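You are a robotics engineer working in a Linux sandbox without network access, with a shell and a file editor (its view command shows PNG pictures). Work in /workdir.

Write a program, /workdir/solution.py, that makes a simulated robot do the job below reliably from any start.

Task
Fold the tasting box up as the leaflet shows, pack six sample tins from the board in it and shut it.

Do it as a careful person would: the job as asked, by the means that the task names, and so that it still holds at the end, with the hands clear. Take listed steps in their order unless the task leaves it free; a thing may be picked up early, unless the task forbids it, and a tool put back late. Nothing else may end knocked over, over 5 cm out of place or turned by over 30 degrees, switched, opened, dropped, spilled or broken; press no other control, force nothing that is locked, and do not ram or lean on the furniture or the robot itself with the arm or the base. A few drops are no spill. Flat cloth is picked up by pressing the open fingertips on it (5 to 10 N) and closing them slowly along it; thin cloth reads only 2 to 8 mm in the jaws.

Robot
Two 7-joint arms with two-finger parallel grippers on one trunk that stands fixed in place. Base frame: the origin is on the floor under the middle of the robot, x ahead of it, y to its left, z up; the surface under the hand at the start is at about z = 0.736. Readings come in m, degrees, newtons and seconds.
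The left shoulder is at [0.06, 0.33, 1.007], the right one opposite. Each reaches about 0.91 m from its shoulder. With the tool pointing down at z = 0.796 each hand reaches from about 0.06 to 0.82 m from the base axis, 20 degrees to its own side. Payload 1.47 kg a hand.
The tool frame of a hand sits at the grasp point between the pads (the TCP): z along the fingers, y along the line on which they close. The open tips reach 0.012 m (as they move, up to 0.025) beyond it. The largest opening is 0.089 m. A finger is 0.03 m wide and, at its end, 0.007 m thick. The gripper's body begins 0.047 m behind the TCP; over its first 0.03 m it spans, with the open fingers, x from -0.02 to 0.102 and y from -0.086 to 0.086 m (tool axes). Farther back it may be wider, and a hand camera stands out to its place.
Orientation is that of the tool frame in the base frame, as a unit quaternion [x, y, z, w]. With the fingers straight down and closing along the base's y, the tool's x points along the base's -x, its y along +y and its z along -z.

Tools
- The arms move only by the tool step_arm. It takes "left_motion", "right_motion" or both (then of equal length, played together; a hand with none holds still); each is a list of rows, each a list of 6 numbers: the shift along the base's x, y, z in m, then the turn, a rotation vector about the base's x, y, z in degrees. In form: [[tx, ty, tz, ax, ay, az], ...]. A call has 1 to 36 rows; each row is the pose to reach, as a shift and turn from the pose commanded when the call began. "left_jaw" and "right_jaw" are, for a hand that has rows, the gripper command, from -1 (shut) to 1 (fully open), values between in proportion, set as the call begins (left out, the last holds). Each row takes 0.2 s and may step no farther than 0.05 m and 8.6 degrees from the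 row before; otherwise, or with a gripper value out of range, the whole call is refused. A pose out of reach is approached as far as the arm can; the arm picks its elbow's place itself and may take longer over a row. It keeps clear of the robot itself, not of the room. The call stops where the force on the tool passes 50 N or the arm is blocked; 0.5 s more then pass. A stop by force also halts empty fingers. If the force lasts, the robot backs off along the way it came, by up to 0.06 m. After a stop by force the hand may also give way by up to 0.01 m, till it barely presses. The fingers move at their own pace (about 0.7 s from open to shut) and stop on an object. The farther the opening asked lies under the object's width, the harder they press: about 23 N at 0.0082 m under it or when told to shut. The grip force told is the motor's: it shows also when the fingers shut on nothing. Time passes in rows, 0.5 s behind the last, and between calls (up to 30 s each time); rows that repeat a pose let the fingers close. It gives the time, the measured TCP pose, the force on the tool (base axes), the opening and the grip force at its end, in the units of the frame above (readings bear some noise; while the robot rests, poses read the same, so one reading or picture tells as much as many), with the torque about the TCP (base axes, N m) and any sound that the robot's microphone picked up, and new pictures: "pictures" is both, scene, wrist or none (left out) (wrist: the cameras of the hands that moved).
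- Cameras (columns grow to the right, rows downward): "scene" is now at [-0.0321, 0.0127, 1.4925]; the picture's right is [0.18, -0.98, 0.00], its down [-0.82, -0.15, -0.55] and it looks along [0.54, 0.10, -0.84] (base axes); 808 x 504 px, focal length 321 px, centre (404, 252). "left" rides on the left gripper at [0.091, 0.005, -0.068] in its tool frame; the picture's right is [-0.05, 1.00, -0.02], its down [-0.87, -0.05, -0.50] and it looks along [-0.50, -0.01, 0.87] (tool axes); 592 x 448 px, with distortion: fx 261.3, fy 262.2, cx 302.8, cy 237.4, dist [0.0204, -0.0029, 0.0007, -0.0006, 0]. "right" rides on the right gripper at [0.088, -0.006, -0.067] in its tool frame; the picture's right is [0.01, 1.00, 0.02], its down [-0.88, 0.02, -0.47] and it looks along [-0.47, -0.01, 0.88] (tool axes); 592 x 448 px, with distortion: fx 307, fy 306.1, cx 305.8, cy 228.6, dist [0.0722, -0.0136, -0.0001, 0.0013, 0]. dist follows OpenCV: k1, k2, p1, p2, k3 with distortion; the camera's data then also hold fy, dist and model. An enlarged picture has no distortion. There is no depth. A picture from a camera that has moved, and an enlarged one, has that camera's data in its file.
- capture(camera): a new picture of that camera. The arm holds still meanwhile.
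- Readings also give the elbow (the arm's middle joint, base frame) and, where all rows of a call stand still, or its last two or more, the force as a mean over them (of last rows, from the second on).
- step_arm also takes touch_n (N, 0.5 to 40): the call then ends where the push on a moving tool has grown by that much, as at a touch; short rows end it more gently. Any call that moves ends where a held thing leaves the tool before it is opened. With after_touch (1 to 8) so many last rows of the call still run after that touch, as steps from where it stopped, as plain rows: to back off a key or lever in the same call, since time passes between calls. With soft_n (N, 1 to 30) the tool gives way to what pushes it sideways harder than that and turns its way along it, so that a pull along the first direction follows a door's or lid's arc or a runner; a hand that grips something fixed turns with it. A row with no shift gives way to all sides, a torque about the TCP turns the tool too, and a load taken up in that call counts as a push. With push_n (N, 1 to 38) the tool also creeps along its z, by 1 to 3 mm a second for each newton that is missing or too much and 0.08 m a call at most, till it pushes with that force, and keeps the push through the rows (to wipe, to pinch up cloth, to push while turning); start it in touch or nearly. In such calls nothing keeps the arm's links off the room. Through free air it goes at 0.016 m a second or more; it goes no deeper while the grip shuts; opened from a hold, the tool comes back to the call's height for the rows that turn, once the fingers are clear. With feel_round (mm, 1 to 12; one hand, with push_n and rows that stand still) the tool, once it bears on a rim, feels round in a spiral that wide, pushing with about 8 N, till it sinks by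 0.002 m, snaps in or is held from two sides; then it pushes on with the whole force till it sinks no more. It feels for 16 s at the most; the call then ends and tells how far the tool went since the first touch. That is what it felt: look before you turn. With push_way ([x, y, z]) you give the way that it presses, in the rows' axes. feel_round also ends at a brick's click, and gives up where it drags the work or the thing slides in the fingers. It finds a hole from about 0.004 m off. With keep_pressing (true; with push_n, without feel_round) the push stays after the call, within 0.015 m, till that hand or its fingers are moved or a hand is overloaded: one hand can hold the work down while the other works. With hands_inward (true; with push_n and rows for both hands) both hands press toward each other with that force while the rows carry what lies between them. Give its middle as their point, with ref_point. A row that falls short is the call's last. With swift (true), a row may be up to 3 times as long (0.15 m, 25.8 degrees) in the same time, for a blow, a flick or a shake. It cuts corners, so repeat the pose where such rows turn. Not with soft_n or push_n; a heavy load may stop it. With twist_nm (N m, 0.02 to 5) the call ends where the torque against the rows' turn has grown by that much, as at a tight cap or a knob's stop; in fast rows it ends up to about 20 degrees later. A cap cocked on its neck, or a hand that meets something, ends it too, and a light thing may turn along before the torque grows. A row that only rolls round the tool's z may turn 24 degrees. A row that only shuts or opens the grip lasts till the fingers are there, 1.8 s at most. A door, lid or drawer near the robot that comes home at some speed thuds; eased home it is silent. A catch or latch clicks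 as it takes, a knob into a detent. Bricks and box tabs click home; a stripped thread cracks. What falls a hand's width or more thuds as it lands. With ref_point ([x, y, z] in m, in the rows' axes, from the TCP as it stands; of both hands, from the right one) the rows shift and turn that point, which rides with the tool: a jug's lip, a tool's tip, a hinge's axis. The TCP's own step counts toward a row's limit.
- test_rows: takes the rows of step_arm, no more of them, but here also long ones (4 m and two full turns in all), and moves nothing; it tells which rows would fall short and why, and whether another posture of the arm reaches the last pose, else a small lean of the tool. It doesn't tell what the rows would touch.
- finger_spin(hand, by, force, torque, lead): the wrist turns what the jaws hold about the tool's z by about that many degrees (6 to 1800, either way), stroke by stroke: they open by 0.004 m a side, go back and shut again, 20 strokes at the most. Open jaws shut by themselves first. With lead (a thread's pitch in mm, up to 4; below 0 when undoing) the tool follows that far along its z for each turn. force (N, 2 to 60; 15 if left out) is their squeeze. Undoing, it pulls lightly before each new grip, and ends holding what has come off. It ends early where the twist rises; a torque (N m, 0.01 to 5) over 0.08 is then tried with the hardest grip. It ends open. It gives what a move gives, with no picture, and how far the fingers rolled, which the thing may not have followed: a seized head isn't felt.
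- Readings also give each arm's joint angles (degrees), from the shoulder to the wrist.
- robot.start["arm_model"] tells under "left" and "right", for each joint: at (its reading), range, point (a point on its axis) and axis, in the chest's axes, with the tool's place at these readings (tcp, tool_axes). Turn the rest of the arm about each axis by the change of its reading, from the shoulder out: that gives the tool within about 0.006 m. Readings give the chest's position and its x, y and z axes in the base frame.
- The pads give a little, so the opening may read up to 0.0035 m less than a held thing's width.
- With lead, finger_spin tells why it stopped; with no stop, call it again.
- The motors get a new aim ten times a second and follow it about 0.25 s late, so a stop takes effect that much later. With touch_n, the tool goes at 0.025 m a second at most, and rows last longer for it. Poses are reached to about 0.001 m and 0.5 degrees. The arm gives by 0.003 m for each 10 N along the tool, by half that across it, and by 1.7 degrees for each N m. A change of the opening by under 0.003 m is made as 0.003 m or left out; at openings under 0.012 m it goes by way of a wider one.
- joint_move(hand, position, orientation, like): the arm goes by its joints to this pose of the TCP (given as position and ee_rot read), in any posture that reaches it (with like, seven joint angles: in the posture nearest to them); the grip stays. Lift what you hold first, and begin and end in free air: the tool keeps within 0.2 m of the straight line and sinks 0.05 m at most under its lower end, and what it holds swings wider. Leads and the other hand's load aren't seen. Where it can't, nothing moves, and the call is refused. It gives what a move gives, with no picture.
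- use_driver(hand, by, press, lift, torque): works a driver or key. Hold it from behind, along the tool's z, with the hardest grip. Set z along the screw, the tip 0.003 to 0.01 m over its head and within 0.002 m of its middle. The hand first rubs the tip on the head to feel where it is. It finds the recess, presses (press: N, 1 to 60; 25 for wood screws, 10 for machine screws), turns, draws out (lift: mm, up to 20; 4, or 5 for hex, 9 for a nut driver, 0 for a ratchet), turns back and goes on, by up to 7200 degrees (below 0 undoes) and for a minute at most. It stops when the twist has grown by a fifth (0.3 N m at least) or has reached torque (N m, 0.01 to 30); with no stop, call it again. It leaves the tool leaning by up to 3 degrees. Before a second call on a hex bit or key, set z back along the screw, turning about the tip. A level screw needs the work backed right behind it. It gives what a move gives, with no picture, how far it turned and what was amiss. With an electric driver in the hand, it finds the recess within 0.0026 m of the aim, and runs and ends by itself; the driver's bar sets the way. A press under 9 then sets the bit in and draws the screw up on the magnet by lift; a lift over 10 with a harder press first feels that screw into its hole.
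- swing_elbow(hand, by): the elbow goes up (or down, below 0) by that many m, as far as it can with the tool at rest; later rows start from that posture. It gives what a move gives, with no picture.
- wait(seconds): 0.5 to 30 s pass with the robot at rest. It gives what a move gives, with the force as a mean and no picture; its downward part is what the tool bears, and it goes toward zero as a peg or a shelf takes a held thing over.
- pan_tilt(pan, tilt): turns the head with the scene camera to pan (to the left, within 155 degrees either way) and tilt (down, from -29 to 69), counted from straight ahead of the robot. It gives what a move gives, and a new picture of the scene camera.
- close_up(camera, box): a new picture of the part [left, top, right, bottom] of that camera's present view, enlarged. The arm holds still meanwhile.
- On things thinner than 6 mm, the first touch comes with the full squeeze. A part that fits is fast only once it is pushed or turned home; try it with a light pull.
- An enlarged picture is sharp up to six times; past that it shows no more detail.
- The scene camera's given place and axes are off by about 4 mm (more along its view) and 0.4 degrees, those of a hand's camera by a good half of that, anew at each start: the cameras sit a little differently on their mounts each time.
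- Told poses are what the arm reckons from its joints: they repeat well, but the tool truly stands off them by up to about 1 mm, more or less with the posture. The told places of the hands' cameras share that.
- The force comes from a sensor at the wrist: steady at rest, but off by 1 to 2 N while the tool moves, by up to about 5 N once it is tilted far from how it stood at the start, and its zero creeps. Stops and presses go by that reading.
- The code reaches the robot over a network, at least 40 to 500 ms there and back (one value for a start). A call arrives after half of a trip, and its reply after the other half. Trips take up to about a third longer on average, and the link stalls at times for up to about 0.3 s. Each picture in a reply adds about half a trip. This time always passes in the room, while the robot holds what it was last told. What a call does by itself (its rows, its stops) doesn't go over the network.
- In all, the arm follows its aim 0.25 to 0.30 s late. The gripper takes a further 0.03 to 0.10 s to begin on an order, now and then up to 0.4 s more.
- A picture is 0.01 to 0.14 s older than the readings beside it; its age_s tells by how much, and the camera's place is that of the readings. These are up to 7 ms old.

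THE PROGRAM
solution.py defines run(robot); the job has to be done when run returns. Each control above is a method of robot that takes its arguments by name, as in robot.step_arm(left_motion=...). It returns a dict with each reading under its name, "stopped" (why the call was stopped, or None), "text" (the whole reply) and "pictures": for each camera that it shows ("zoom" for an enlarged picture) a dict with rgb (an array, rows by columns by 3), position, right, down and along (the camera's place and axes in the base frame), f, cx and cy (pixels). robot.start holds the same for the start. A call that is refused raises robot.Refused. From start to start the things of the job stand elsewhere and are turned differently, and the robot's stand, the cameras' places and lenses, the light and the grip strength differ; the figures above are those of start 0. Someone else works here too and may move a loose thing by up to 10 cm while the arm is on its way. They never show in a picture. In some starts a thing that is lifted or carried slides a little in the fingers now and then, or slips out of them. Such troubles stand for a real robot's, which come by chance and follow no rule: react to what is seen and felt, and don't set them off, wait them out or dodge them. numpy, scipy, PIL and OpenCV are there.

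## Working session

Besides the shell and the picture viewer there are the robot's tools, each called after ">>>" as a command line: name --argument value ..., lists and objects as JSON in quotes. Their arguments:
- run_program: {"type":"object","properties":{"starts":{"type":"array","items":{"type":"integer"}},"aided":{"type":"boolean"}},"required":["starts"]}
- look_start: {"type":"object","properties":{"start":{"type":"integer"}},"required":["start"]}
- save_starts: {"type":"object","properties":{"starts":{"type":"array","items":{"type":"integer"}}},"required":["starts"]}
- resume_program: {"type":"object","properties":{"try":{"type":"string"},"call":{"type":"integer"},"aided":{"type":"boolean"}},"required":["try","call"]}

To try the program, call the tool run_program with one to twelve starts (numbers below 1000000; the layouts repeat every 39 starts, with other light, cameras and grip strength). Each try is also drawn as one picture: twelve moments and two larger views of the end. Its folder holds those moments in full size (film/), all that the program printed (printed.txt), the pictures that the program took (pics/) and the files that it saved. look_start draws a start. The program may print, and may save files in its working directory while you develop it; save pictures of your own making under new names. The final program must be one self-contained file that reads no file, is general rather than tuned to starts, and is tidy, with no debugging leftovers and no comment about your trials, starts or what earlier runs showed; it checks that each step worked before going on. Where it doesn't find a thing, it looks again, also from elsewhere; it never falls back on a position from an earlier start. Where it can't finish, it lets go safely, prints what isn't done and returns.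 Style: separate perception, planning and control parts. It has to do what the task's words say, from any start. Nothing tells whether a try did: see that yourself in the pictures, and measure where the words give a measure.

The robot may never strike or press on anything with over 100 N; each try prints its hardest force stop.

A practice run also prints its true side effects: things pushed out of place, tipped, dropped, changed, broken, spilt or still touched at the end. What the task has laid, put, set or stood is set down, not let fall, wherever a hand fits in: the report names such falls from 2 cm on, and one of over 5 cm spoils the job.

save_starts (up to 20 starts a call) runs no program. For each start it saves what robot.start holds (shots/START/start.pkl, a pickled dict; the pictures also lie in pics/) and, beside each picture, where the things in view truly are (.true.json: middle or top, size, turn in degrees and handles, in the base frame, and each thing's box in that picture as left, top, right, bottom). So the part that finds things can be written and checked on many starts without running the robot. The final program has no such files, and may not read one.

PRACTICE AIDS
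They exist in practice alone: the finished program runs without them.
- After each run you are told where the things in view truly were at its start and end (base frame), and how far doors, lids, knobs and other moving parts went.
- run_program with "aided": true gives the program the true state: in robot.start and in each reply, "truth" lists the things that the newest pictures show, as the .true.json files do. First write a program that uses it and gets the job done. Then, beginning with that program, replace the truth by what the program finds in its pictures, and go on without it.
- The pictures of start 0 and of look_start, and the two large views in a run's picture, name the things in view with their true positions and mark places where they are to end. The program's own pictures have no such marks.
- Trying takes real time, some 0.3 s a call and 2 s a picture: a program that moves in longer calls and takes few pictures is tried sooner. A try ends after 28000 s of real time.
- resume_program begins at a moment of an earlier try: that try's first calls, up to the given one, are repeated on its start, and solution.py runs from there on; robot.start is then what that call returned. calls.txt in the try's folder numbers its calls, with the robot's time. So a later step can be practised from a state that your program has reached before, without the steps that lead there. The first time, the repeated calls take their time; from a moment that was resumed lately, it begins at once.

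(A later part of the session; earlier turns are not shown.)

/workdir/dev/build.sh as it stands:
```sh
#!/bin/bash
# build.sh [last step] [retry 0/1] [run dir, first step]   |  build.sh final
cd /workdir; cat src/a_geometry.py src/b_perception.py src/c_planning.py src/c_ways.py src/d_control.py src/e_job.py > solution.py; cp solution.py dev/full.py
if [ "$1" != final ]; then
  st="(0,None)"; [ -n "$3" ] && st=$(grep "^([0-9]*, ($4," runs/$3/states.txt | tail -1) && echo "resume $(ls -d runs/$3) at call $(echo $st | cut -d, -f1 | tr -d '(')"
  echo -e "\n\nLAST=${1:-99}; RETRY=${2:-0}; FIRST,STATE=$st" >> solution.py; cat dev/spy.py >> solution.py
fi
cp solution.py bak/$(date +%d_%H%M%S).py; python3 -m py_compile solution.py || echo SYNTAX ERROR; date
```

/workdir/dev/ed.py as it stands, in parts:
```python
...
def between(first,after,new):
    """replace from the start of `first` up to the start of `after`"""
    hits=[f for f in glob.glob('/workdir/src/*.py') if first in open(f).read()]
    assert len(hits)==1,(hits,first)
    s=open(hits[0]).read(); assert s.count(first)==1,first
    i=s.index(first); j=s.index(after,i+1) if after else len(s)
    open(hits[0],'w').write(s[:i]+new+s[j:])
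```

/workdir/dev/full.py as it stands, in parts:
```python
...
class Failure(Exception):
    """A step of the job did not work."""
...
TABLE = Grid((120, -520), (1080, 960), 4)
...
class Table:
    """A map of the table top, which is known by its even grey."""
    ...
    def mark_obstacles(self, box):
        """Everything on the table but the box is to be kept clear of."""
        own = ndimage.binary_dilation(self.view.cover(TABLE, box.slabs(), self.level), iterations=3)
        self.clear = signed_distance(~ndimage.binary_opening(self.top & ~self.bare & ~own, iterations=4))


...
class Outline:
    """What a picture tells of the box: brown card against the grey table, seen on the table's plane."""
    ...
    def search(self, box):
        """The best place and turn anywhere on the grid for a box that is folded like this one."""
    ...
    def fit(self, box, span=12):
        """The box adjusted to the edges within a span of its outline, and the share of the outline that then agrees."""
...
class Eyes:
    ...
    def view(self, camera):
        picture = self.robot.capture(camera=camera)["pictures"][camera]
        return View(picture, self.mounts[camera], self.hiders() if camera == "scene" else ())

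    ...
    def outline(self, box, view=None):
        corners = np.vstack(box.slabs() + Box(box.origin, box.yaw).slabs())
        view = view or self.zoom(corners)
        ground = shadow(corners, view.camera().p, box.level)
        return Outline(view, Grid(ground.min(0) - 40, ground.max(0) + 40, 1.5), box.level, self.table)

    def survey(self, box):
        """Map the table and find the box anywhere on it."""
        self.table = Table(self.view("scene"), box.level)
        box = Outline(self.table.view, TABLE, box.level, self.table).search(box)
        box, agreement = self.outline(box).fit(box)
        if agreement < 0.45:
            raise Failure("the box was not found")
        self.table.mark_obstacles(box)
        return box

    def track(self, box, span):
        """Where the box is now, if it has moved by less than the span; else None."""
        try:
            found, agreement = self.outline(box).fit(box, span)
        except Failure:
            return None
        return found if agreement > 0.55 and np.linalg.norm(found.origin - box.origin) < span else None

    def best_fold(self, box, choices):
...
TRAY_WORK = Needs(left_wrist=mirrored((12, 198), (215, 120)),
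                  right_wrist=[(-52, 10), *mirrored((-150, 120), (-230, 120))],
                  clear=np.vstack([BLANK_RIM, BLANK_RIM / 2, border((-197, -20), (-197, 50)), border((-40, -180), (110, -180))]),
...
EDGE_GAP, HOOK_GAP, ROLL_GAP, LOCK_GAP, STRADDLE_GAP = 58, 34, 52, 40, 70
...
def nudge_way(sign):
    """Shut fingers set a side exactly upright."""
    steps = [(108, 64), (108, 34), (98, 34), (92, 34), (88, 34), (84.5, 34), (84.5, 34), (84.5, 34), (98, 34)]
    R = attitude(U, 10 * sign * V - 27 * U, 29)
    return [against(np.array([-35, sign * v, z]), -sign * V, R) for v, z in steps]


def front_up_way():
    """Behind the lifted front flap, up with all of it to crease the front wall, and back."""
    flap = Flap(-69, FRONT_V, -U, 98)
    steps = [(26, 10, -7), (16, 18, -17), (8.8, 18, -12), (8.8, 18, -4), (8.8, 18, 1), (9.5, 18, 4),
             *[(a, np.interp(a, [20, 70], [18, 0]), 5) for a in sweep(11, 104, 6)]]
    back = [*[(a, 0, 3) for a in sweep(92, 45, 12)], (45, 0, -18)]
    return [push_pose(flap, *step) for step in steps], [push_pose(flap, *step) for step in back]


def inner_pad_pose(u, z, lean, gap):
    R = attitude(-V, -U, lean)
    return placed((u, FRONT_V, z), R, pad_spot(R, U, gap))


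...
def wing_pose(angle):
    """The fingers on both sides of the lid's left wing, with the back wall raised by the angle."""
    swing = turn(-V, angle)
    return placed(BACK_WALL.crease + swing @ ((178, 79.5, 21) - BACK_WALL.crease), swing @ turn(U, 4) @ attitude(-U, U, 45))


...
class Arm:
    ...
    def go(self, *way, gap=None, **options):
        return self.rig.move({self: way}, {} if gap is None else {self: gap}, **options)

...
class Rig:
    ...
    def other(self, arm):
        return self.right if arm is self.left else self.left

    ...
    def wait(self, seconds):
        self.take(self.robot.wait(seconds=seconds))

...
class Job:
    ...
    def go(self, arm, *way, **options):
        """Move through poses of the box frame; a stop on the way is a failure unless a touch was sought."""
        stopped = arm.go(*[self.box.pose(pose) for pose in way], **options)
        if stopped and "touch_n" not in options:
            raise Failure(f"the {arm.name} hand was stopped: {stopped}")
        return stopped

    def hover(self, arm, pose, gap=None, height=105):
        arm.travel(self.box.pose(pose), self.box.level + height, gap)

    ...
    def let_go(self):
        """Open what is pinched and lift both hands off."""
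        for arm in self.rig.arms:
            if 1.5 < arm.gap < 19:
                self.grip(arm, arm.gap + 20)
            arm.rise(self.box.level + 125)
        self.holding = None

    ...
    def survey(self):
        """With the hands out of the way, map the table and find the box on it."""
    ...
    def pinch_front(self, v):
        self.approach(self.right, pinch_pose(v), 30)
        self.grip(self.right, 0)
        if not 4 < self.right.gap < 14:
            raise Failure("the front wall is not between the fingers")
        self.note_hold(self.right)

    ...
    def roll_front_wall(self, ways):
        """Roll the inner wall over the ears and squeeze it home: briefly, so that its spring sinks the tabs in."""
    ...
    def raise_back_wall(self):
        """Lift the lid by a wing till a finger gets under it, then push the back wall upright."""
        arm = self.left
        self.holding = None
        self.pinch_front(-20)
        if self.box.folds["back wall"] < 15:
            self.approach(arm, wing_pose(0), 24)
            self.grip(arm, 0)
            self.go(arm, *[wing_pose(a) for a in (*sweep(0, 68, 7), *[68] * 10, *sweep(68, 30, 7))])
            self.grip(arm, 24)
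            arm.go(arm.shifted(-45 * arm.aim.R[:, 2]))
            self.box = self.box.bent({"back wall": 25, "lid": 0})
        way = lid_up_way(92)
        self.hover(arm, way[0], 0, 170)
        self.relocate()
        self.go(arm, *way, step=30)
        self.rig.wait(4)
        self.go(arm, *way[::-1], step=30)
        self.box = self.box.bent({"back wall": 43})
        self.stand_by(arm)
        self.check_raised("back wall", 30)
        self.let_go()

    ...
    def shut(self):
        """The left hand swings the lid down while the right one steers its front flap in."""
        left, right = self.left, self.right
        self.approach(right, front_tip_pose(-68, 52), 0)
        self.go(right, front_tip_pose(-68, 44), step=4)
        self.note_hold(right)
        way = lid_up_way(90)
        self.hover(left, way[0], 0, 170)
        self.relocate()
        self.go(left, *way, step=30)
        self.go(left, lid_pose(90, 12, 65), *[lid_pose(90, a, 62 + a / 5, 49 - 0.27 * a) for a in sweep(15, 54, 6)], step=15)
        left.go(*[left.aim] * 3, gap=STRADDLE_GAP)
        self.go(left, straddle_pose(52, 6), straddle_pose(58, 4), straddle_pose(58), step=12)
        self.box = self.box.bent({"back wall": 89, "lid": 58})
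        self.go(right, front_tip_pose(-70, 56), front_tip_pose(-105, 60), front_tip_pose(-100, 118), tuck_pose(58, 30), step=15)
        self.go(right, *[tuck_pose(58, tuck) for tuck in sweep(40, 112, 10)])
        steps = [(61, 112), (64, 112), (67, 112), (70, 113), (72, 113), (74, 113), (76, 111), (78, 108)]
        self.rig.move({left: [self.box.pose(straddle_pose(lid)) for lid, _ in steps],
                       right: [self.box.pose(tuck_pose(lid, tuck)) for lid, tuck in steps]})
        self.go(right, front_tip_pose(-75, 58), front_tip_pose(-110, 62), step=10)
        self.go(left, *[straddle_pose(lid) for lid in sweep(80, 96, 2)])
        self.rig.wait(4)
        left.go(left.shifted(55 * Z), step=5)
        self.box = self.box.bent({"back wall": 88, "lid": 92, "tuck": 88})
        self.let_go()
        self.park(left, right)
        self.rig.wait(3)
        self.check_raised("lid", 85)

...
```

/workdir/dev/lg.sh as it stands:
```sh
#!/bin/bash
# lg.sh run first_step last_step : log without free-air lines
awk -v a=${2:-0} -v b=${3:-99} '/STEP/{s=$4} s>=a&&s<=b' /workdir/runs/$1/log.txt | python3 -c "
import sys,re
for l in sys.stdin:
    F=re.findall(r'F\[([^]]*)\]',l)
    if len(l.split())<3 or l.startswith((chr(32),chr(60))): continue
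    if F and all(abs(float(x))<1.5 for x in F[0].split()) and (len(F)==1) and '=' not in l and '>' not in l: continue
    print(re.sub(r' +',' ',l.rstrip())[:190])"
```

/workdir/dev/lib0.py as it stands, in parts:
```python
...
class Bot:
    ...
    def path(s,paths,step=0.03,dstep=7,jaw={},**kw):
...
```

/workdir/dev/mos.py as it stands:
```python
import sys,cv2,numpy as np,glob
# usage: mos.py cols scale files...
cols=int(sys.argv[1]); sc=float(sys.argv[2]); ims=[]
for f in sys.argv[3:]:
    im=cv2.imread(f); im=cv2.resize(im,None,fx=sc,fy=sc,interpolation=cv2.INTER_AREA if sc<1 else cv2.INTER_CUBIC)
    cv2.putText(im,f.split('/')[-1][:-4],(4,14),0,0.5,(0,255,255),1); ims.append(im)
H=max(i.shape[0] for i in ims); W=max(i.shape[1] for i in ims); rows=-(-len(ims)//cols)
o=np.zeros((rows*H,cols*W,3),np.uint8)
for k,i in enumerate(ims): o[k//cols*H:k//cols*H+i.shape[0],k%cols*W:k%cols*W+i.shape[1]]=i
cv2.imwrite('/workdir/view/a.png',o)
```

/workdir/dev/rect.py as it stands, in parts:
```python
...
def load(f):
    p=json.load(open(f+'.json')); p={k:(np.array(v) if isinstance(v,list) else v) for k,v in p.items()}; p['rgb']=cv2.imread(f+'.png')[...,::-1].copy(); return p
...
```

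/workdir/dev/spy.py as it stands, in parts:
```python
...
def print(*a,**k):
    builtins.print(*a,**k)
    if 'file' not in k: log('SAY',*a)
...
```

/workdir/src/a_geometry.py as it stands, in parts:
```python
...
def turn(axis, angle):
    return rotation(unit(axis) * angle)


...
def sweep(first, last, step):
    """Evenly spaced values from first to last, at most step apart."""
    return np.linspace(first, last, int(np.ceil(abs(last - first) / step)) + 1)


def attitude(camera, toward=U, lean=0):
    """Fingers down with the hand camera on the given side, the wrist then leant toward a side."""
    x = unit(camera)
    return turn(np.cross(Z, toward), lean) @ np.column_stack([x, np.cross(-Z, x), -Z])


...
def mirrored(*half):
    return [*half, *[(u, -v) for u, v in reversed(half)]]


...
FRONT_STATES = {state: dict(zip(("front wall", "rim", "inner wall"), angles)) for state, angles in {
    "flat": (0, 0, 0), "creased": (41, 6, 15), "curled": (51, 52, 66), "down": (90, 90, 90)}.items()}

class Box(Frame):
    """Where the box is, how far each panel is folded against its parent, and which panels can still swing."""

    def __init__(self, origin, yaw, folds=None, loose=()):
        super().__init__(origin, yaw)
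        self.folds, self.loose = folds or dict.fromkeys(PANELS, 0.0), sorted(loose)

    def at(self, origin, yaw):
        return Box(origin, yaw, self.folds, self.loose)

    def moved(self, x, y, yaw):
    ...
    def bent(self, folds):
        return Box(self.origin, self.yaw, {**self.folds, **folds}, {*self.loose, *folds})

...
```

>>> resume_program --try "059_start3" --call 158 --aided true

```text
start 3: the program ran to its end; ended at 343 s after 26 calls; force stops 0; side effects: taster is still touched; picture: runs/064_start3/film.png
truly, at the start (base frame, m): tasting box middle [0.473, 0.099, 0.736], turned -62.0 degrees; sample tin middle [0.435, -0.302, 0.755], turned 166.0 degrees; tasting box inside top [0.475, 0.1, 0.738], turned -62.0 degrees; sample tin middle [0.544, -0.258, 0.755], turned 176.0 degrees; sample tin middle [0.45, -0.206, 0.755], turned -122.0 degrees; sample tin middle [0.497, -0.195, 0.755], turned 42.0 degrees; sample tin middle [0.567, -0.199, 0.755], turned -144.0 degrees; sample tin middle [0.62, -0.25, 0.755], turned 50.0 degrees; tasting box front wall middle [0.391, 0.056, 0.736], turned to -0.0 degrees (shut 90.0, open 0.0); tasting box wall top middle [0.367, 0.043, 0.736], turned to -0.0 degrees (shut 90.0, open 0.0); tasting box inner wall middle [0.343, 0.03, 0.736], turned to -0.0 degrees (shut 90.0, open 0.0); tasting box left front ear middle [0.338, 0.152, 0.736], turned to -0.0 degrees (shut 90.0, open 0.0); tasting box right front ear middle [0.441, -0.043, 0.736], turned to -0.0 degrees (shut 90.0, open 0.0); tasting box left side middle [0.422, 0.197, 0.736], turned to 0.0 degrees (shut 90.0, open 0.0); tasting box right side middle [0.525, 0.002, 0.736], turned to 0.0 degrees (shut 90.0,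 open 0.0); burr spring middle [0.507, -0.537, 0.74], turned -41.0 degrees
truly, at the end (base frame, m): tasting box middle [0.496, 0.137, 0.736], turned -18.0 degrees; tasting box inside top [0.496, 0.138, 0.738], turned -18.0 degrees; sample tin middle [0.544, -0.258, 0.755], turned 176.0 degrees; sample tin middle [0.45, -0.206, 0.755], turned -122.0 degrees; sample tin middle [0.497, -0.195, 0.755], turned 42.0 degrees; tasting box wall top middle [0.475, 0.074, 0.785], turned to 79.1 degrees (shut 90.0, open 0.0); tasting box back wall middle [0.525, 0.225, 0.736], turned to 0.1 degrees (shut 90.0, open 0.0); tasting box left back ear middle [0.461, 0.22, 0.76], turned to 84.6 degrees (shut 90.0, open 0.0); tasting box right back ear middle [0.574, 0.183, 0.76], turned to 83.8 degrees (shut 90.0, open 0.0); tasting box inner wall middle [0.476, 0.077, 0.762], turned to 99.9 degrees (shut 90.0, open 0.0); tasting box front wall middle [0.474, 0.071, 0.76], turned to 89.5 degrees (shut 90.0, open 0.0); tasting box left front ear middle [0.421, 0.092, 0.76], turned to 89.6 degrees (shut 90.0, open 0.0); tasting box right front ear middle [0.529, 0.056, 0.76], turned to 89.6 degrees (shut 90.0, open 0.0); tasting box left side middle [0.414, 0.164, 0.76], turned to 90.3 degrees (shut 90.0, open 0.0); tasting box right side middle [0.578, 0.109, 0.76], turned to 90.3 degrees (shut 90.0, open 0.0); tasting box lid middle [0.553, 0.309, 0.736], turned to -0.1 degrees (shut 90.0, open 0.0)
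truly, parts that move: tasting box front wall turns from 90 (shut) to 0 (open) degrees: -0 at the start, -0 to 90.2 on the way, 89.5 at the end; tasting box wall top turns from 90 (shut) to 0 (open) degrees: -0 at the start, -0 to 97 on the way, 79.1 at the end; tasting box inner wall turns from 90 (shut) to 0 (open) degrees: -0 at the start, -0 to 110 on the way, 99.9 at the end; tasting box left front ear turns from 90 (shut) to 0 (open) degrees: -0 at the start, -0 to 91.7 on the way, 89.6 at the end; tasting box right front ear turns from 90 (shut) to 0 (open) degrees: -0 at the start, -0 to 91.6 on the way, 89.6 at the end; tasting box left side turns from 90 (shut) to 0 (open) degrees: 0 at the start, 0 to 90.3 on the way, 90.3 at the end; tasting box right side turns from 90 (shut) to 0 (open) degrees: 0 at the start, 0 to 90.3 on the way, 90.3 at the end; tasting box back wall turns from 90 (shut) to 0 (open) degrees: 0 at the start, 0 to 0.1 on the way, 0.1 at the end
```

```bash
cd /workdir && cat runs/064_start3/log.txt | cut -c1-200
```

```text
153 298s   R[-65.2 10.8 4.0] F[3.2 1.4 0.4] g9   in=110 fw=90 top=70 Lfe=90 Lbe=85 Rbe=84 Rfe=90 Ls=90 Rs=90
154 305s   L[39.6 0.3 5.3] F[-0.5 0.6 33.3] g0 R[-65.4 10.6 4.0] F[2.6 1.1 0.4] g9  
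155 306s   R[-71.2 9.4 5.6] F[1.9 -1.3 0.1] g21   in=107 top=73
156 308s   R[-71.0 10.3 10.3] F[1.4 0.8 -1.0] g21   in=106 top=74
157 308s   R[-76.8 9.7 11.3] F[-0.5 0.2 0.6] g40   in=105
158 310s   R[-76.8 8.9 81.3] F[-0.1 0.3 0.5] g40  
159 312s   R[-258.9 -19.3 129.8] F[-0.3 -0.1 -0.2] g40  
160 312s   angle {'front wall': 90, 'rim': 90, 'inner wall': 90} 
161 312s   fit [495.5 134.8 71.5] q1.00 err[0.5 -0.2 -1.0 -0.5] 
162 315s   R[-105.4 10.8 118.3] F[0.0 -0.1 0.7] g52  
163 318s   R[-52.7 9.3 49.4] F[-0.2 0.5 0.2] g52  
164 319s   R[-51.6 9.2 43.9] F[-0.2 -0.3 0.7] g52  
165 321s   R[-52.9 8.5 38.8] F[-0.4 -0.0 0.5] g52  
166 323s   R[-52.3 8.9 32.2] F[-0.2 -0.3 0.7] g47  
167 324s   R[-52.0 9.5 26.5] F[-0.4 -0.0 0.6] g43  
168 325s   R[-51.4 9.5 20.1] F[-0.9 0.2 0.1] g40  
169 326s   R[-51.9 8.8 13.3] F[-0.3 0.3 0.2] g40  
170 327s   R[-51.1 8.7 6.0] F[-0.3 -0.0 0.2] g40  
171 333s   L[39.0 0.7 5.3] F[-1.1 -0.3 33.0] g0 R[-51.5 9.0 6.0] F[-0.6 0.2 0.2] g40  
172 335s   L[40.7 0.3 5.2] F[0.4 -0.4 32.9] g0 R[-64.4 8.1 4.3] F[0.4 -2.3 0.3] g9   top=75
173 336s   R[-69.2 9.4 12.8] F[0.6 -0.3 0.2] g20   in=103
174 339s   R[-70.6 9.6 8.0] F[5.1 0.2 4.2] g21   in=102 top=78
175 340s   R[-63.9 8.6 5.0] F[-0.5 0.2 0.8] g20   in=100 top=79
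176 342s   R[-64.2 9.5 65.2] F[-0.5 -0.1 0.3] g20  
177 343s   R[-62.1 9.9 66.2] F[-0.3 0.1 0.4] g0  
```

```bash
cd /workdir && python3 - <<'E'
import sys; sys.path.insert(0,'dev'); from ed import *
between('    def roll_front_wall(self, ways):','    def lock_front_wall','''    def roll_front_wall(self, ways):
        """Roll the inner wall over the ears, let the rim's crease set, squeeze the wall home and wipe its tabs down."""
        arm = self.right
        self.hover(arm, ways[0][0], ROLL_GAP, 135)
        for way in ways:
            self.go(arm, *way, step=15)
        self.go(arm, *[inner_pad_pose(-32, z, lean, LOCK_GAP) for z, lean in ((34, 8), (24, 0), (6, 0))], step=6, gap=LOCK_GAP)
        self.rig.wait(5)
        for _ in range(3):
            self.go(arm, *[inner_pad_pose(-59, 6, 0, 12)] * 3, step=4, gap=0)
            home = arm.gap < 13
            self.go(arm, *[inner_pad_pose(-60, 11, 0, 20)] * 2, gap=20)
            if home:
                self.go(arm, inner_pad_pose(-62, 10, 0, 20), inner_pad_pose(-62, 5, 0, 20), inner_pad_pose(-56, 5, 0, 20), step=1.5)
                self.go(arm, inner_pad_pose(-52, 7, 0, 32), gap=32)
                return
        raise Failure("the inner wall did not go home")

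''')
E
grep -n "fit\|STEP\|SAY" runs/059_start31/log.txt | awk '{k=$5" "$6; if ($3!="fit" || ($4!=p)) print; p=$4}' | cut -c1-120 | head -90
```

```text
1:0 0s STEP 0 feel_table 
4:5 7s   fit [552.7 263.4 2.7] q0.87 err[-1.3 -0.6 -6.0 0.7] 
6:7 11s   fit [550.2 264.1 2.6] q1.00 err[-3.8 0.1 -6.0 0.6] 
10:11 17s   fit [551.0 265.3 2.6] q1.00 err[-4.0 0.3 -6.0 0.6] 
11:11 17s STEP 1 calibrate 
15:16 25s   fit [547.6 262.1 2.5] q1.00 err[-7.4 -2.9 0.3 0.5] 
18:19 33s   fit [547.4 262.3 2.5] q0.98 err[-7.6 -2.7 0.3 0.5] 
35:37 61s   fit [493.3 315.5 59.1] q1.00 err[-7.7 -3.5 0.3 0.1] 
38:40 68s   fit [493.4 315.6 59.0] q1.00 err[-7.6 -3.4 0.3 -0.0] 
50:53 85s   fit [490.2 292.2 68.1] q1.00 err[-7.8 -3.8 0.3 0.1] 
61:69 110s   fit [490.3 292.3 68.1] q1.00 err[-7.7 -3.7 0.3 0.1] 
62:69 110s   fit [490.2 292.2 68.1] q1.00 err[-7.8 -3.8 0.3 0.1] 
63:69 110s   fit [499.2 299.4 67.9] q0.70 err[1.2 3.4 0.3 -0.1] 
64:69 110s   fit [496.1 292.9 67.8] q0.67 err[-1.9 -3.1 0.3 -0.2] 
65:69 110s   fit [493.8 296.0 68.0] q0.90 err[-4.2 -0.0 0.3 -0.0] 
66:69 110s   fit [500.0 295.1 67.6] q0.88 err[2.0 -0.9 0.3 -0.4] 
68:69 110s STEP 2 fold_side 1 
71:72 114s   fit [497.7 296.2 67.6] q1.00 err[-0.3 0.2 0.3 -0.4] 
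74:75 118s   fit [499.8 298.6 67.6] q1.00 err[-0.2 -0.4 0.3 -0.4] 
76:77 122s   fit [500.5 299.2 67.6] q1.00 err[0.5 -0.8 0.3 -0.4] 
82:83 134s   fit [503.9 299.0 67.6] q1.00 err[-0.1 -1.0 0.3 -0.4] 
95:96 163s   fit [504.8 300.7 67.5] q1.00 err[0.8 0.7 0.3 0.5] 
97:97 163s STEP 3 fold_side -1 
101:101 169s   fit [500.0 296.6 67.2] q0.99 err[1.0 0.6 0.3 0.2] 
104:104 173s   fit [501.3 299.1 67.2] q0.99 err[0.3 0.1 0.3 0.2] 
106:106 176s   fit [501.0 298.9 67.2] q1.00 err[-0.0 -0.1 0.3 0.2] 
112:112 187s   fit [500.5 299.9 67.4] q1.00 err[0.5 -0.1 0.3 0.4] 
121:121 206s   fit [501.1 301.0 67.4] q0.99 err[0.1 1.0 0.3 0.4] 
123:122 206s STEP 4 fold_back_ear -1 
125:124 209s   fit [501.1 301.1 67.4] q0.99 err[0.1 1.1 0.3 0.4] 
129:127 222s STEP 5 fold_back_ear 1 
132:130 225s   fit [501.6 301.6 67.2] q0.99 err[0.6 0.6 0.3 0.2] 
136:133 237s STEP 6 fold_front_ear 1 
141:138 244s   fit [499.2 296.2 67.4] q0.94 err[0.2 0.2 0.3 0.4] 
144:141 248s   fit [499.1 295.8 67.4] q0.95 err[0.1 -0.2 0.3 0.4] 
146:143 252s   fit [499.2 296.3 67.3] q1.00 err[0.2 0.3 0.3 0.3] 
150:147 265s   fit [499.6 296.0 67.3] q1.00 err[0.6 0.0 0.3 0.3] 
152:148 268s STEP 7 fold_front_ear -1 
155:151 272s   fit [499.6 295.6 67.4] q0.99 err[0.6 -0.4 0.3 0.4] 
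161:156 289s STEP 8 fold_front_wall 
164:159 292s   fit [499.6 295.7 67.3] q1.00 err[-0.4 -0.3 0.3 0.3] 
170:165 303s   fit [500.6 297.3 67.4] q1.00 err[-0.4 0.3 0.3 0.4] 
173:167 310s SAY the right hand was stopped: the pose is out of reach; trying again 
182:177 323s   fit [531.9 375.4 67.2] q0.77 err[0.9 1.4 0.3 0.2] 
185:180 331s   fit [531.8 375.4 67.2] q0.87 err[0.8 1.4 0.3 0.2] 
188:182 334s SAY the blank did not slide; trying again 
195:190 346s   fit [531.9 375.4 67.2] q0.77 err[0.9 1.4 0.3 0.2] 
201:195 357s SAY the blank did not slide; trying again 
208:203 369s   fit [531.9 375.4 67.1] q0.77 err[0.9 1.4 0.3 0.1] 
211:206 376s   fit [531.8 375.5 67.2] q0.87 err[0.8 1.5 0.3 0.2] 
231:208 380s SAY FAIL 8 Failure('the blank did not slide') 
233:208 380s SAY in=20 top=5 fw=37 Rfe=83 Lfe=84 Rs=87 Ls=88 bw=-0 Lbe=83 Lw=0 Rbe=83 tuck=0 lid=0 Rw=0 
```

```bash
cd /workdir && sed -n 170,190p runs/059_start31/log.txt | cut -c1-330; cat dev/p3.py
```

```text
165 303s   fit [500.6 297.3 67.4] q1.00 err[-0.4 0.3 0.3 0.4] 
166 309s   R[-49.1 10.2 85.3] F[-1.5 -0.4 1.9] g34 > right hand out of reach, approached as far as the arm can: row 24 (row 24: the arm is stretched; short by 0.007 m and 0.0 degrees)  in=34 top=12 fw=74 Lfe=88 Ls=88
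167 310s   R[-48.6 11.5 83.9] F[-1.0 -0.1 1.0] g34 > right hand out of reach, approached as far as the arm can: row 1 (row 1: the arm is stretched; short by 0.015 m and 0.0 degrees)  fw=75
167 310s SAY the right hand was stopped: the pose is out of reach; trying again 
168 312s   L[35.2 6.8 88.3] F[-0.0 0.3 -0.4] g0   in=20 top=5 fw=37 Lfe=84 Rs=87
169 313s   R[-50.2 11.2 100.0] F[0.2 0.2 0.0] g34  
170 314s   L[35.4 7.0 150.3] F[0.3 0.3 -0.5] g0  
171 316s   L[219.4 48.1 276.1] F[0.2 0.1 -0.4] g0  
172 317s   R[-50.3 11.3 99.7] F[0.2 0.5 -0.3] g34 > right hand out of reach, approached as far as the arm can: row 1 (row 1: the arm is stretched; short by 0.023 m and 0.0 degrees) 
173 318s   R[-51.3 11.6 111.1] F[0.1 0.7 -0.1] g34 > right hand out of reach, approached as far as the arm can: row 1 (row 1: the arm is stretched; short by 0.012 m and 0.0 degrees) 
174 320s   R[-52.5 12.0 116.0] F[0.2 0.7 -0.6] g34 > right hand out of reach, approached as far as the arm can: row 1 (row 1: the arm is stretched; short by 0.029 m and 0.0 degrees) 
175 323s   R[-598.3 -324.0 276.5] F[0.2 0.2 0.0] g0  
177 323s   fit [531.9 375.4 67.2] q0.77 err[0.9 1.4 0.3 0.2] 
178 329s   R[11.4 -1.7 84.3] F[-0.2 0.7 0.5] g0  
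179 331s   L[269.0 -8.3 83.1] F[0.2 0.2 -0.4] g0  
180 331s   fit [531.8 375.4 67.2] q0.87 err[0.8 1.4 0.3 0.2] 
181 333s   L[268.8 -9.6 31.2] F[0.4 -0.0 -0.3] g0 R[10.2 -2.6 42.3] F[-0.2 0.7 0.2] g0 > right hand out of reach, approached as far as the arm can: row 3 (row 3: the arm is stretched; short by 0.009 m and 0.0 degrees) 
182 334s   L[269.3 -9.6 14.7] F[0.1 0.3 -0.3] g0 R[9.9 -1.6 24.9] F[-0.1 0.7 0.5] g0 > right hand out of reach, approached as far as the arm can: row 2 (row 2: the arm is stretched; short by 0.007 m and 0.0 degrees) 
182 334s SAY the blank did not slide; trying again 
183 336s   L[269.0 -9.2 101.3] F[0.2 0.4 -0.4] g0  
184 337s   R[9.6 -1.7 105.3] F[0.3 0.9 1.1] g0  
import sys,pickle,json,time; sys.path.insert(0,'dev')
from full import *
def hiders(st):
    class R: start=st
    return Rig(R).solids()
def things(s): return [t for c in('scene','left','right') for t in json.load(open(f'shots/{s}/pics/000_{c}.true.json'))['things']]
def world(s):
    st=pickle.load(open(f'shots/{s}/start.pkl','rb')); t=[t for t in things(s) if t['name']=='tasting box'][0]; z=t['foot_top_z'][0]*1000
    v=View(st['pictures']['scene'],np.zeros(6),hiders(st)); T=Table(v,z); o=Outline(v,TABLE,z,T); b=o.search(Box((500,150,z),0))
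    b,q=Outline(v,Grid(b.origin[:2]-330,b.origin[:2]+330,1.5),z,T).fit(b); T.mark_obstacles(b)
    ob=(T.clear<0)&(v.cover(TABLE,v.hiders,z)==0); x,y=np.moveaxis(TABLE.points,-1,0)
    lf=ndimage.binary_opening(ob&(x>600)&(y>-250)&(y<650)&(v.at(v.warmth,TABLE.points,z)<T.grey+0.3)&(v.at(v.light,TABLE.points,z)>T.light+0.2),iterations=2)
    if lf.any(): ob|=TABLE.cover([TABLE.points[lf]])>0
    T.clear=signed_distance(~ob); return T,b,st
def handpts():
    blk=lambda xs,y,zs:np.mgrid[xs[0]:xs[1]:5j,-y:y:5j,zs[0]:zs[1]:5j].reshape(3,-1).T
    return np.vstack([blk((-15,15),13,(-20,25)),blk((-20,20),55,(-35,-60)),blk((-37,37),65,(-60,-150)),blk((-57,-33),22,(-78,-118)),blk((70,112),22,(-60,-105)),blk((-55,55),55,(-150,-300))])
if __name__=='__main__':
  from scipy.spatial.distance import cdist
  H=handpts()
  for s in range(39):
    T,b,st=world(s); t0=time.process_time(); g=better_place(b,TRAY_WORK,T)
    if g is None: print(s,'stay'); continue
    grips,path,c=plan_drag(b,g,T); P=np.array([[*f.origin[:2],f.yaw] for f in [b]+path])
    cl=TABLE.at(T.clear,spread(P,BLANK_RIM)).min(1); ins=TABLE.at(T.inside,spread(P,BLANK_RIM)).min()
    po=[[f.pose(drag_pose(f,q)) for q in grips] for f in [b]+path]
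    rm=[min(reach_margin((p[k].p-247*p[k].R[:,2])[:2],q.side) for p in po) for k,q in enumerate(grips)]
    hh=min(cdist(*[a.p+H@a.R.T for a in p]).min() for p in po[::3])
    print(s,P[0].round().astype(int),g.astype(int),'clear %d>%d in %d reach %d %d hh %d'%(cl[0],cl[2:].min(),ins,*rm,hh),[q.spot for q in grips],int(c),'%.0fs'%(time.process_time()-t0))
```

View /workdir/runs/059_start31/film.png

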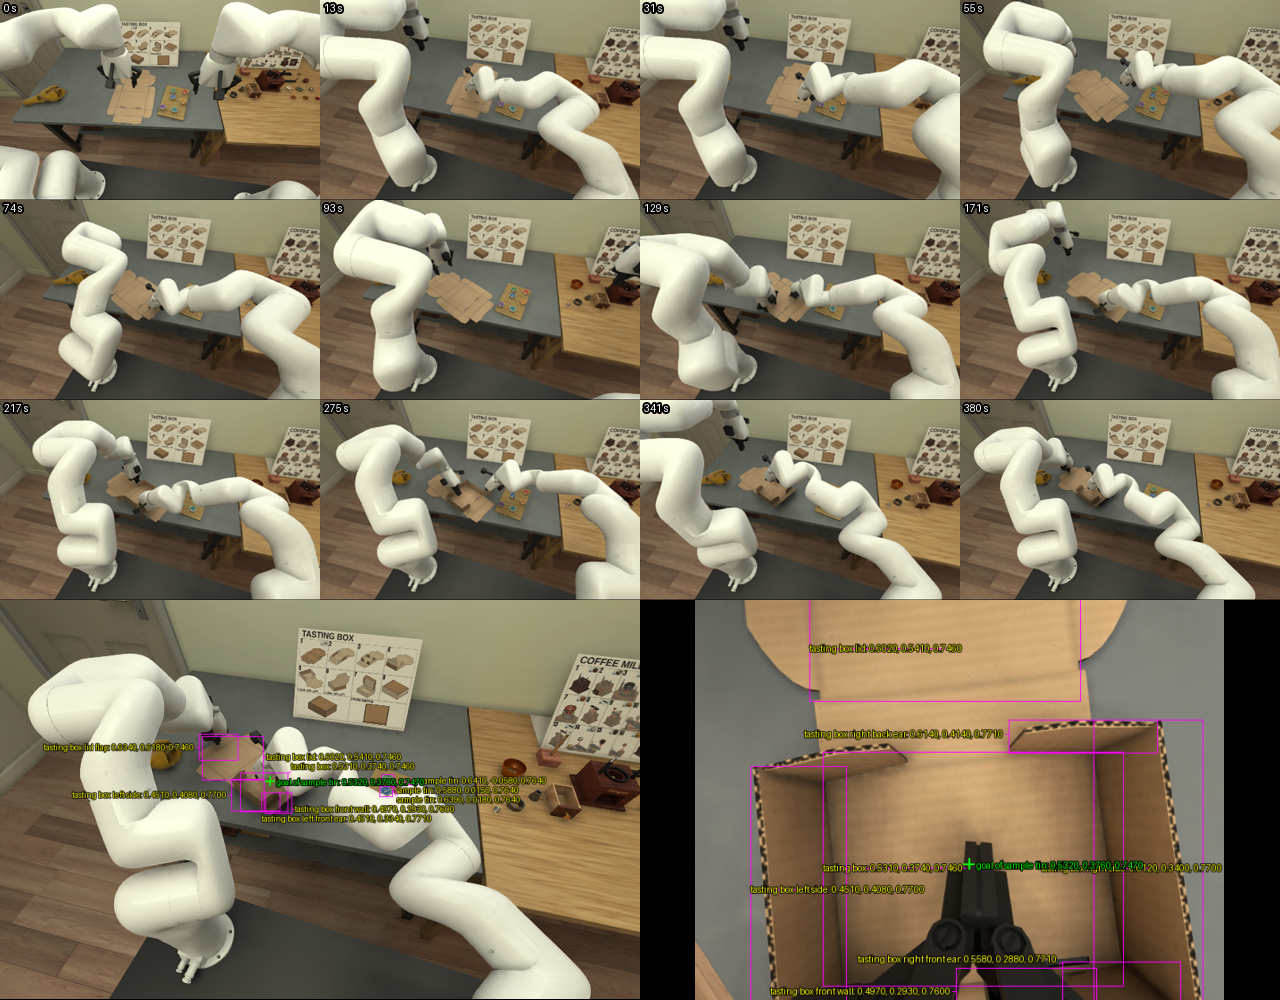

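```bash
cd /workdir && dev/lg.sh 059_start11 14 14 | head -30; grep -h "other arm" runs/059_start11/log.txt | cut -c1-420 | head -2; for r in 058_start1 059_start2 059_start26 059_start37; do dev/lg.sh $r 14 14 | grep -o "bw=[0-9]*\|lid=[-0-9]*" | tr '\n' ' '; echo; done
```

```text
258 399s STEP 14 raise_back_wall
261 404s fit [586.2 18.6 99.4] q1.00 err[0.2 -1.4 0.3 -0.6]
263 408s R[-66.9 -19.6 16.0] F[-0.2 1.0 -0.3] g10 in=98
265 410s fit [586.3 17.0 99.4] q0.99 err[0.3 -0.0 -0.7 -0.6]
267 414s L[177.5 80.6 20.5] F[-0.6 0.3 0.6] g3 Lw=94
268 416s L[98.7 79.9 108.1] F[2.2 1.3 0.8] g3 R[-68.4 -21.2 16.2] F[-2.4 -0.8 -0.3] g10 > left hand out of reach, approached as far as the arm can: row 11 (row 11: the arm would meet the oth
269 417s L[98.6 80.0 107.9] F[2.5 1.2 0.3] g3 > left hand out of reach, approached as far as the arm can: row 1 (row 1: the arm would meet the other arm; short by 0.008 m and 2.0 degrees)
270 418s L[98.7 80.0 107.9] F[2.3 1.1 0.4] g3 > left hand out of reach, approached as far as the arm can: row 1 (row 1: the arm would meet the other arm; short by 0.008 m and 2.0 degrees)
271 419s L[98.7 80.0 107.9] F[2.5 1.3 0.4] g3 > left hand out of reach, approached as far as the arm can: row 1 (row 1: the arm would meet the other arm; short by 0.008 m and 2.0 degrees)
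272 420s L[98.6 80.0 107.9] F[2.5 1.4 0.5] g3 > left hand out of reach, approached as far as the arm can: row 1 (row 1: the arm would meet the other arm; short by 0.008 m and 2.0 degrees)
273 420s L[98.6 80.0 107.9] F[2.4 1.1 0.4] g3 > left hand out of reach, approached as far as the arm can: row 1 (row 1: the arm would meet the other arm; short by 0.008 m and 2.0 degrees)
274 421s L[98.6 80.0 107.9] F[2.4 1.3 0.4] g3 > left hand out of reach, approached as far as the arm can: row 1 (row 1: the arm would meet the other arm; short by 0.008 m and 3.0 degrees)
274 421s SAY the left hand was stopped: the pose is out of reach; trying again
275 422s L[97.9 80.0 108.0] F[0.1 0.1 0.5] g23 R[-65.3 -20.1 16.2] F[0.1 0.9 -0.3] g10 Lw=91
276 423s R[-65.3 -20.1 16.4] F[-0.1 0.8 -0.2] g29 in=97
281 432s R[-388.4 80.6 278.9] F[0.1 0.6 -0.5] g0 lid=-2
283 432s fit [589.2 12.7 93.1] q0.26 err[3.2 -4.3 0.3 -6.9]
283 432s SAY the box was not found; looking again
286 434s fit [588.9 13.3 93.0] q0.26 err[2.9 -3.7 0.3 -7.0]
286 434s SAY the box was not found; looking again
289 436s fit [589.4 12.7 92.9] q0.24 err[3.4 -4.3 0.3 -7.1]
289 436s SAY the box was not found; looking again
289 436s SAY the box was not found; trying again
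292 438s fit [589.1 12.8 93.1] q0.26 err[3.1 -4.2 0.3 -6.9]
292 438s SAY the box was not found; looking again
295 440s fit [588.9 13.3 93.0] q0.25 err[2.9 -3.7 0.3 -7.0]
295 440s SAY the box was not found; looking again
298 442s fit [589.1 13.1 92.8] q0.25 err[3.1 -3.9 0.3 -7.2]
298 442s SAY the box was not found; looking again
298 442s SAY the box was not found; trying again
268 416s   L[98.7 79.9 108.1] F[2.2 1.3 0.8] g3 R[-68.4 -21.2 16.2] F[-2.4 -0.8 -0.3] g10 > left hand out of reach, approached as far as the arm can: row 11 (row 11: the arm would meet the other arm; short by 0.007 m and 3.0 degrees)  lid=5
269 417s   L[98.6 80.0 107.9] F[2.5 1.2 0.3] g3 > left hand out of reach, approached as far as the arm can: row 1 (row 1: the arm would meet the other arm; short by 0.008 m and 2.0 degrees) 
lid=10 
lid=2 lid=0 lid=10 
lid=10 
lid=1 lid=0 lid=10 
```

```bash
cd /workdir && python3 - <<'E'
import sys; sys.path.insert(0,'dev'); from ed import *
sub('''        """Open what is pinched and lift both hands off."""
        for arm in self.rig.arms:
''','''        """Open what is pinched and lift both hands off, the one that holds the box last."""
        last = self.holding[0] if self.holding else self.right
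        for arm in (self.rig.other(last), last):
''')
sub('''             *[(a, np.interp(a, [20, 70], [18, 0]), 5) for a in sweep(11, 104, 6)]]
    back = [*[(a, 0, 3) for a in sweep(92, 45, 12)], (45, 0, -18)]''','''             *[(a, np.interp(a, [20, 60, 90], [18, 6, 14]), 5) for a in sweep(11, 104, 6)]]
    back = [*[(a, np.interp(a, [60, 90], [0, 14]), 3) for a in sweep(92, 45, 12)], (45, 0, -18)]''')
sub("R = attitude(U, 10 * sign * V - 27 * U, 29)","R = attitude(U, (10 if sign > 0 else -2) * V - 30 * U, 31)")
sub("swing @ turn(U, 4) @ attitude(-U, U, 45))","swing @ turn(U, 4) @ attitude(-U, U, 49))")
sub("(*sweep(0, 68, 7), *[68] * 10, *sweep(68, 30, 7))","(*sweep(0, 64, 7), *[64] * 14, *sweep(64, 28, 7))")
sub("self.pinch_front(-20)","self.pinch_front(-35)")
sub("right_wrist=[(-52, 10), *mirrored((-150, 120), (-230, 120))]","right_wrist=[(-52, 10), *mirrored((-165, 125), (-230, 120))]")
sub('''

class Box(Frame):''','''LID_STATES = {state: dict(zip(("back wall", "lid"), angles)) for state, angles in {
    "flat": (0, 0), "lifted": (24, 0), "raised": (43, 0), "sprung": (50, 40), "ajar": (85, 70), "shut": (88, 92)}.items()}


class Box(Frame):''')
between('    def survey(self, box):\n        """Map','    def track','''    def survey(self, box):
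        """Map the table and find the box anywhere on it. Its big flaps may have sprung to another state."""
        self.table = Table(self.view("scene"), box.level)
        wide, best, found = Outline(self.table.view, TABLE, box.level, self.table), 0.45, None
        for folds in ({}, *(LID_STATES if box.has_tray else FRONT_STATES).values()):
            with suppress(Failure):
                rough = wide.search(box.bent(folds))
                fitted, agreement = self.outline(rough).fit(rough)
                if agreement > best:
                    best, found = agreement + 0.1, fitted
            if best > 0.8:
                break
        if found is None:
            raise Failure("the box was not found")
        self.table.mark_obstacles(found)
        return found

''')
sub('self.box = self.box.bent({"back wall": 25, "lid": 0})','self.box = self.box.bent(LID_STATES["lifted"])')
sub('self.box = self.box.bent({"back wall": 43})','self.box = self.box.bent(LID_STATES["raised"])')
sub('self.box = self.box.bent({"back wall": 88, "lid": 92, "tuck": 88})','self.box = self.box.bent({**LID_STATES["shut"], "tuck": 88})')
E
sed -n '/^FRONT_STATES/,/^class Box/p' src/a_geometry.py; dev/build.sh 99 1
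```

```text
FRONT_STATES = {state: dict(zip(("front wall", "rim", "inner wall"), angles)) for state, angles in {
    "flat": (0, 0, 0), "creased": (41, 6, 15), "curled": (51, 52, 66), "down": (90, 90, 90)}.items()}
LID_STATES = {state: dict(zip(("back wall", "lid"), angles)) for state, angles in {
    "flat": (0, 0), "lifted": (24, 0), "raised": (43, 0), "sprung": (50, 40), "ajar": (85, 70), "shut": (88, 92)}.items()}


class Box(Frame):
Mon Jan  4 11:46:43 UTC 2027
```

>>> save_starts --starts '[70,109,148,59,98,137]'

```text
shots/70: start.pkl, pics/000_scene.true.json, pics/000_right.true.json, pics/000_left.true.json
shots/109: start.pkl, pics/000_scene.true.json, pics/000_right.true.json, pics/000_left.true.json
shots/148: start.pkl, pics/000_scene.true.json, pics/000_right.true.json, pics/000_left.true.json
shots/59: start.pkl, pics/000_scene.true.json, pics/000_right.true.json, pics/000_left.true.json
shots/98: start.pkl, pics/000_scene.true.json, pics/000_right.true.json, pics/000_left.true.json
shots/137: start.pkl, pics/000_scene.true.json, pics/000_right.true.json, pics/000_left.true.json
```

```bash
cd /workdir && python3 - <<'E'
import json
for s in (31,70,109,148,20,59,98,137):
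    T=[t for c in('scene','left','right') for t in json.load(open(f'shots/{s}/pics/000_{c}.true.json'))['things']]
    b=[t for t in T if t['name']=='tasting box'][0]
    tins={tuple(t['centre']):t for t in T if t['name']=='sample tin'}
    print(s,b['centre'],b['yaw'],sorted(tins)[:2])
print(list(tins.values())[0])
E
python3 dev/mos.py 2 0.8 shots/31/pics/000_scene.png shots/70/pics/000_scene.png shots/109/pics/000_scene.png shots/148/pics/000_scene.png
```

```text
31 [0.554, 0.264, 0.746] -88.0 [(0.492, -0.001, 0.764), (0.504, 0.068, 0.764)]
70 [0.554, 0.264, 0.746] -88.0 [(0.492, -0.001, 0.764), (0.504, 0.068, 0.764)]
109 [0.554, 0.264, 0.746] -88.0 [(0.492, -0.001, 0.764), (0.504, 0.068, 0.764)]
148 [0.554, 0.264, 0.746] -88.0 [(0.492, -0.001, 0.764), (0.504, 0.068, 0.764)]
20 [0.675, 0.059, 0.737] 35.0 [(0.476, -0.209, 0.756), (0.505, -0.275, 0.756)]
59 [0.675, 0.059, 0.737] 35.0 [(0.476, -0.209, 0.756), (0.505, -0.275, 0.756)]
98 [0.675, 0.059, 0.737] 35.0 [(0.476, -0.209, 0.756), (0.505, -0.275, 0.756)]
137 [0.675, 0.059, 0.737] 35.0 [(0.476, -0.209, 0.756), (0.505, -0.275, 0.756)]
{'name': 'sample tin', 'centre': [0.681, -0.26, 0.756], 'size': [0.039, 0.039, 0.021], 'yaw': 55.0, 'tilt': 0, 'foot_top_z': [0.745, 0.766], 'box': [298, 289, 321, 313]}
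```

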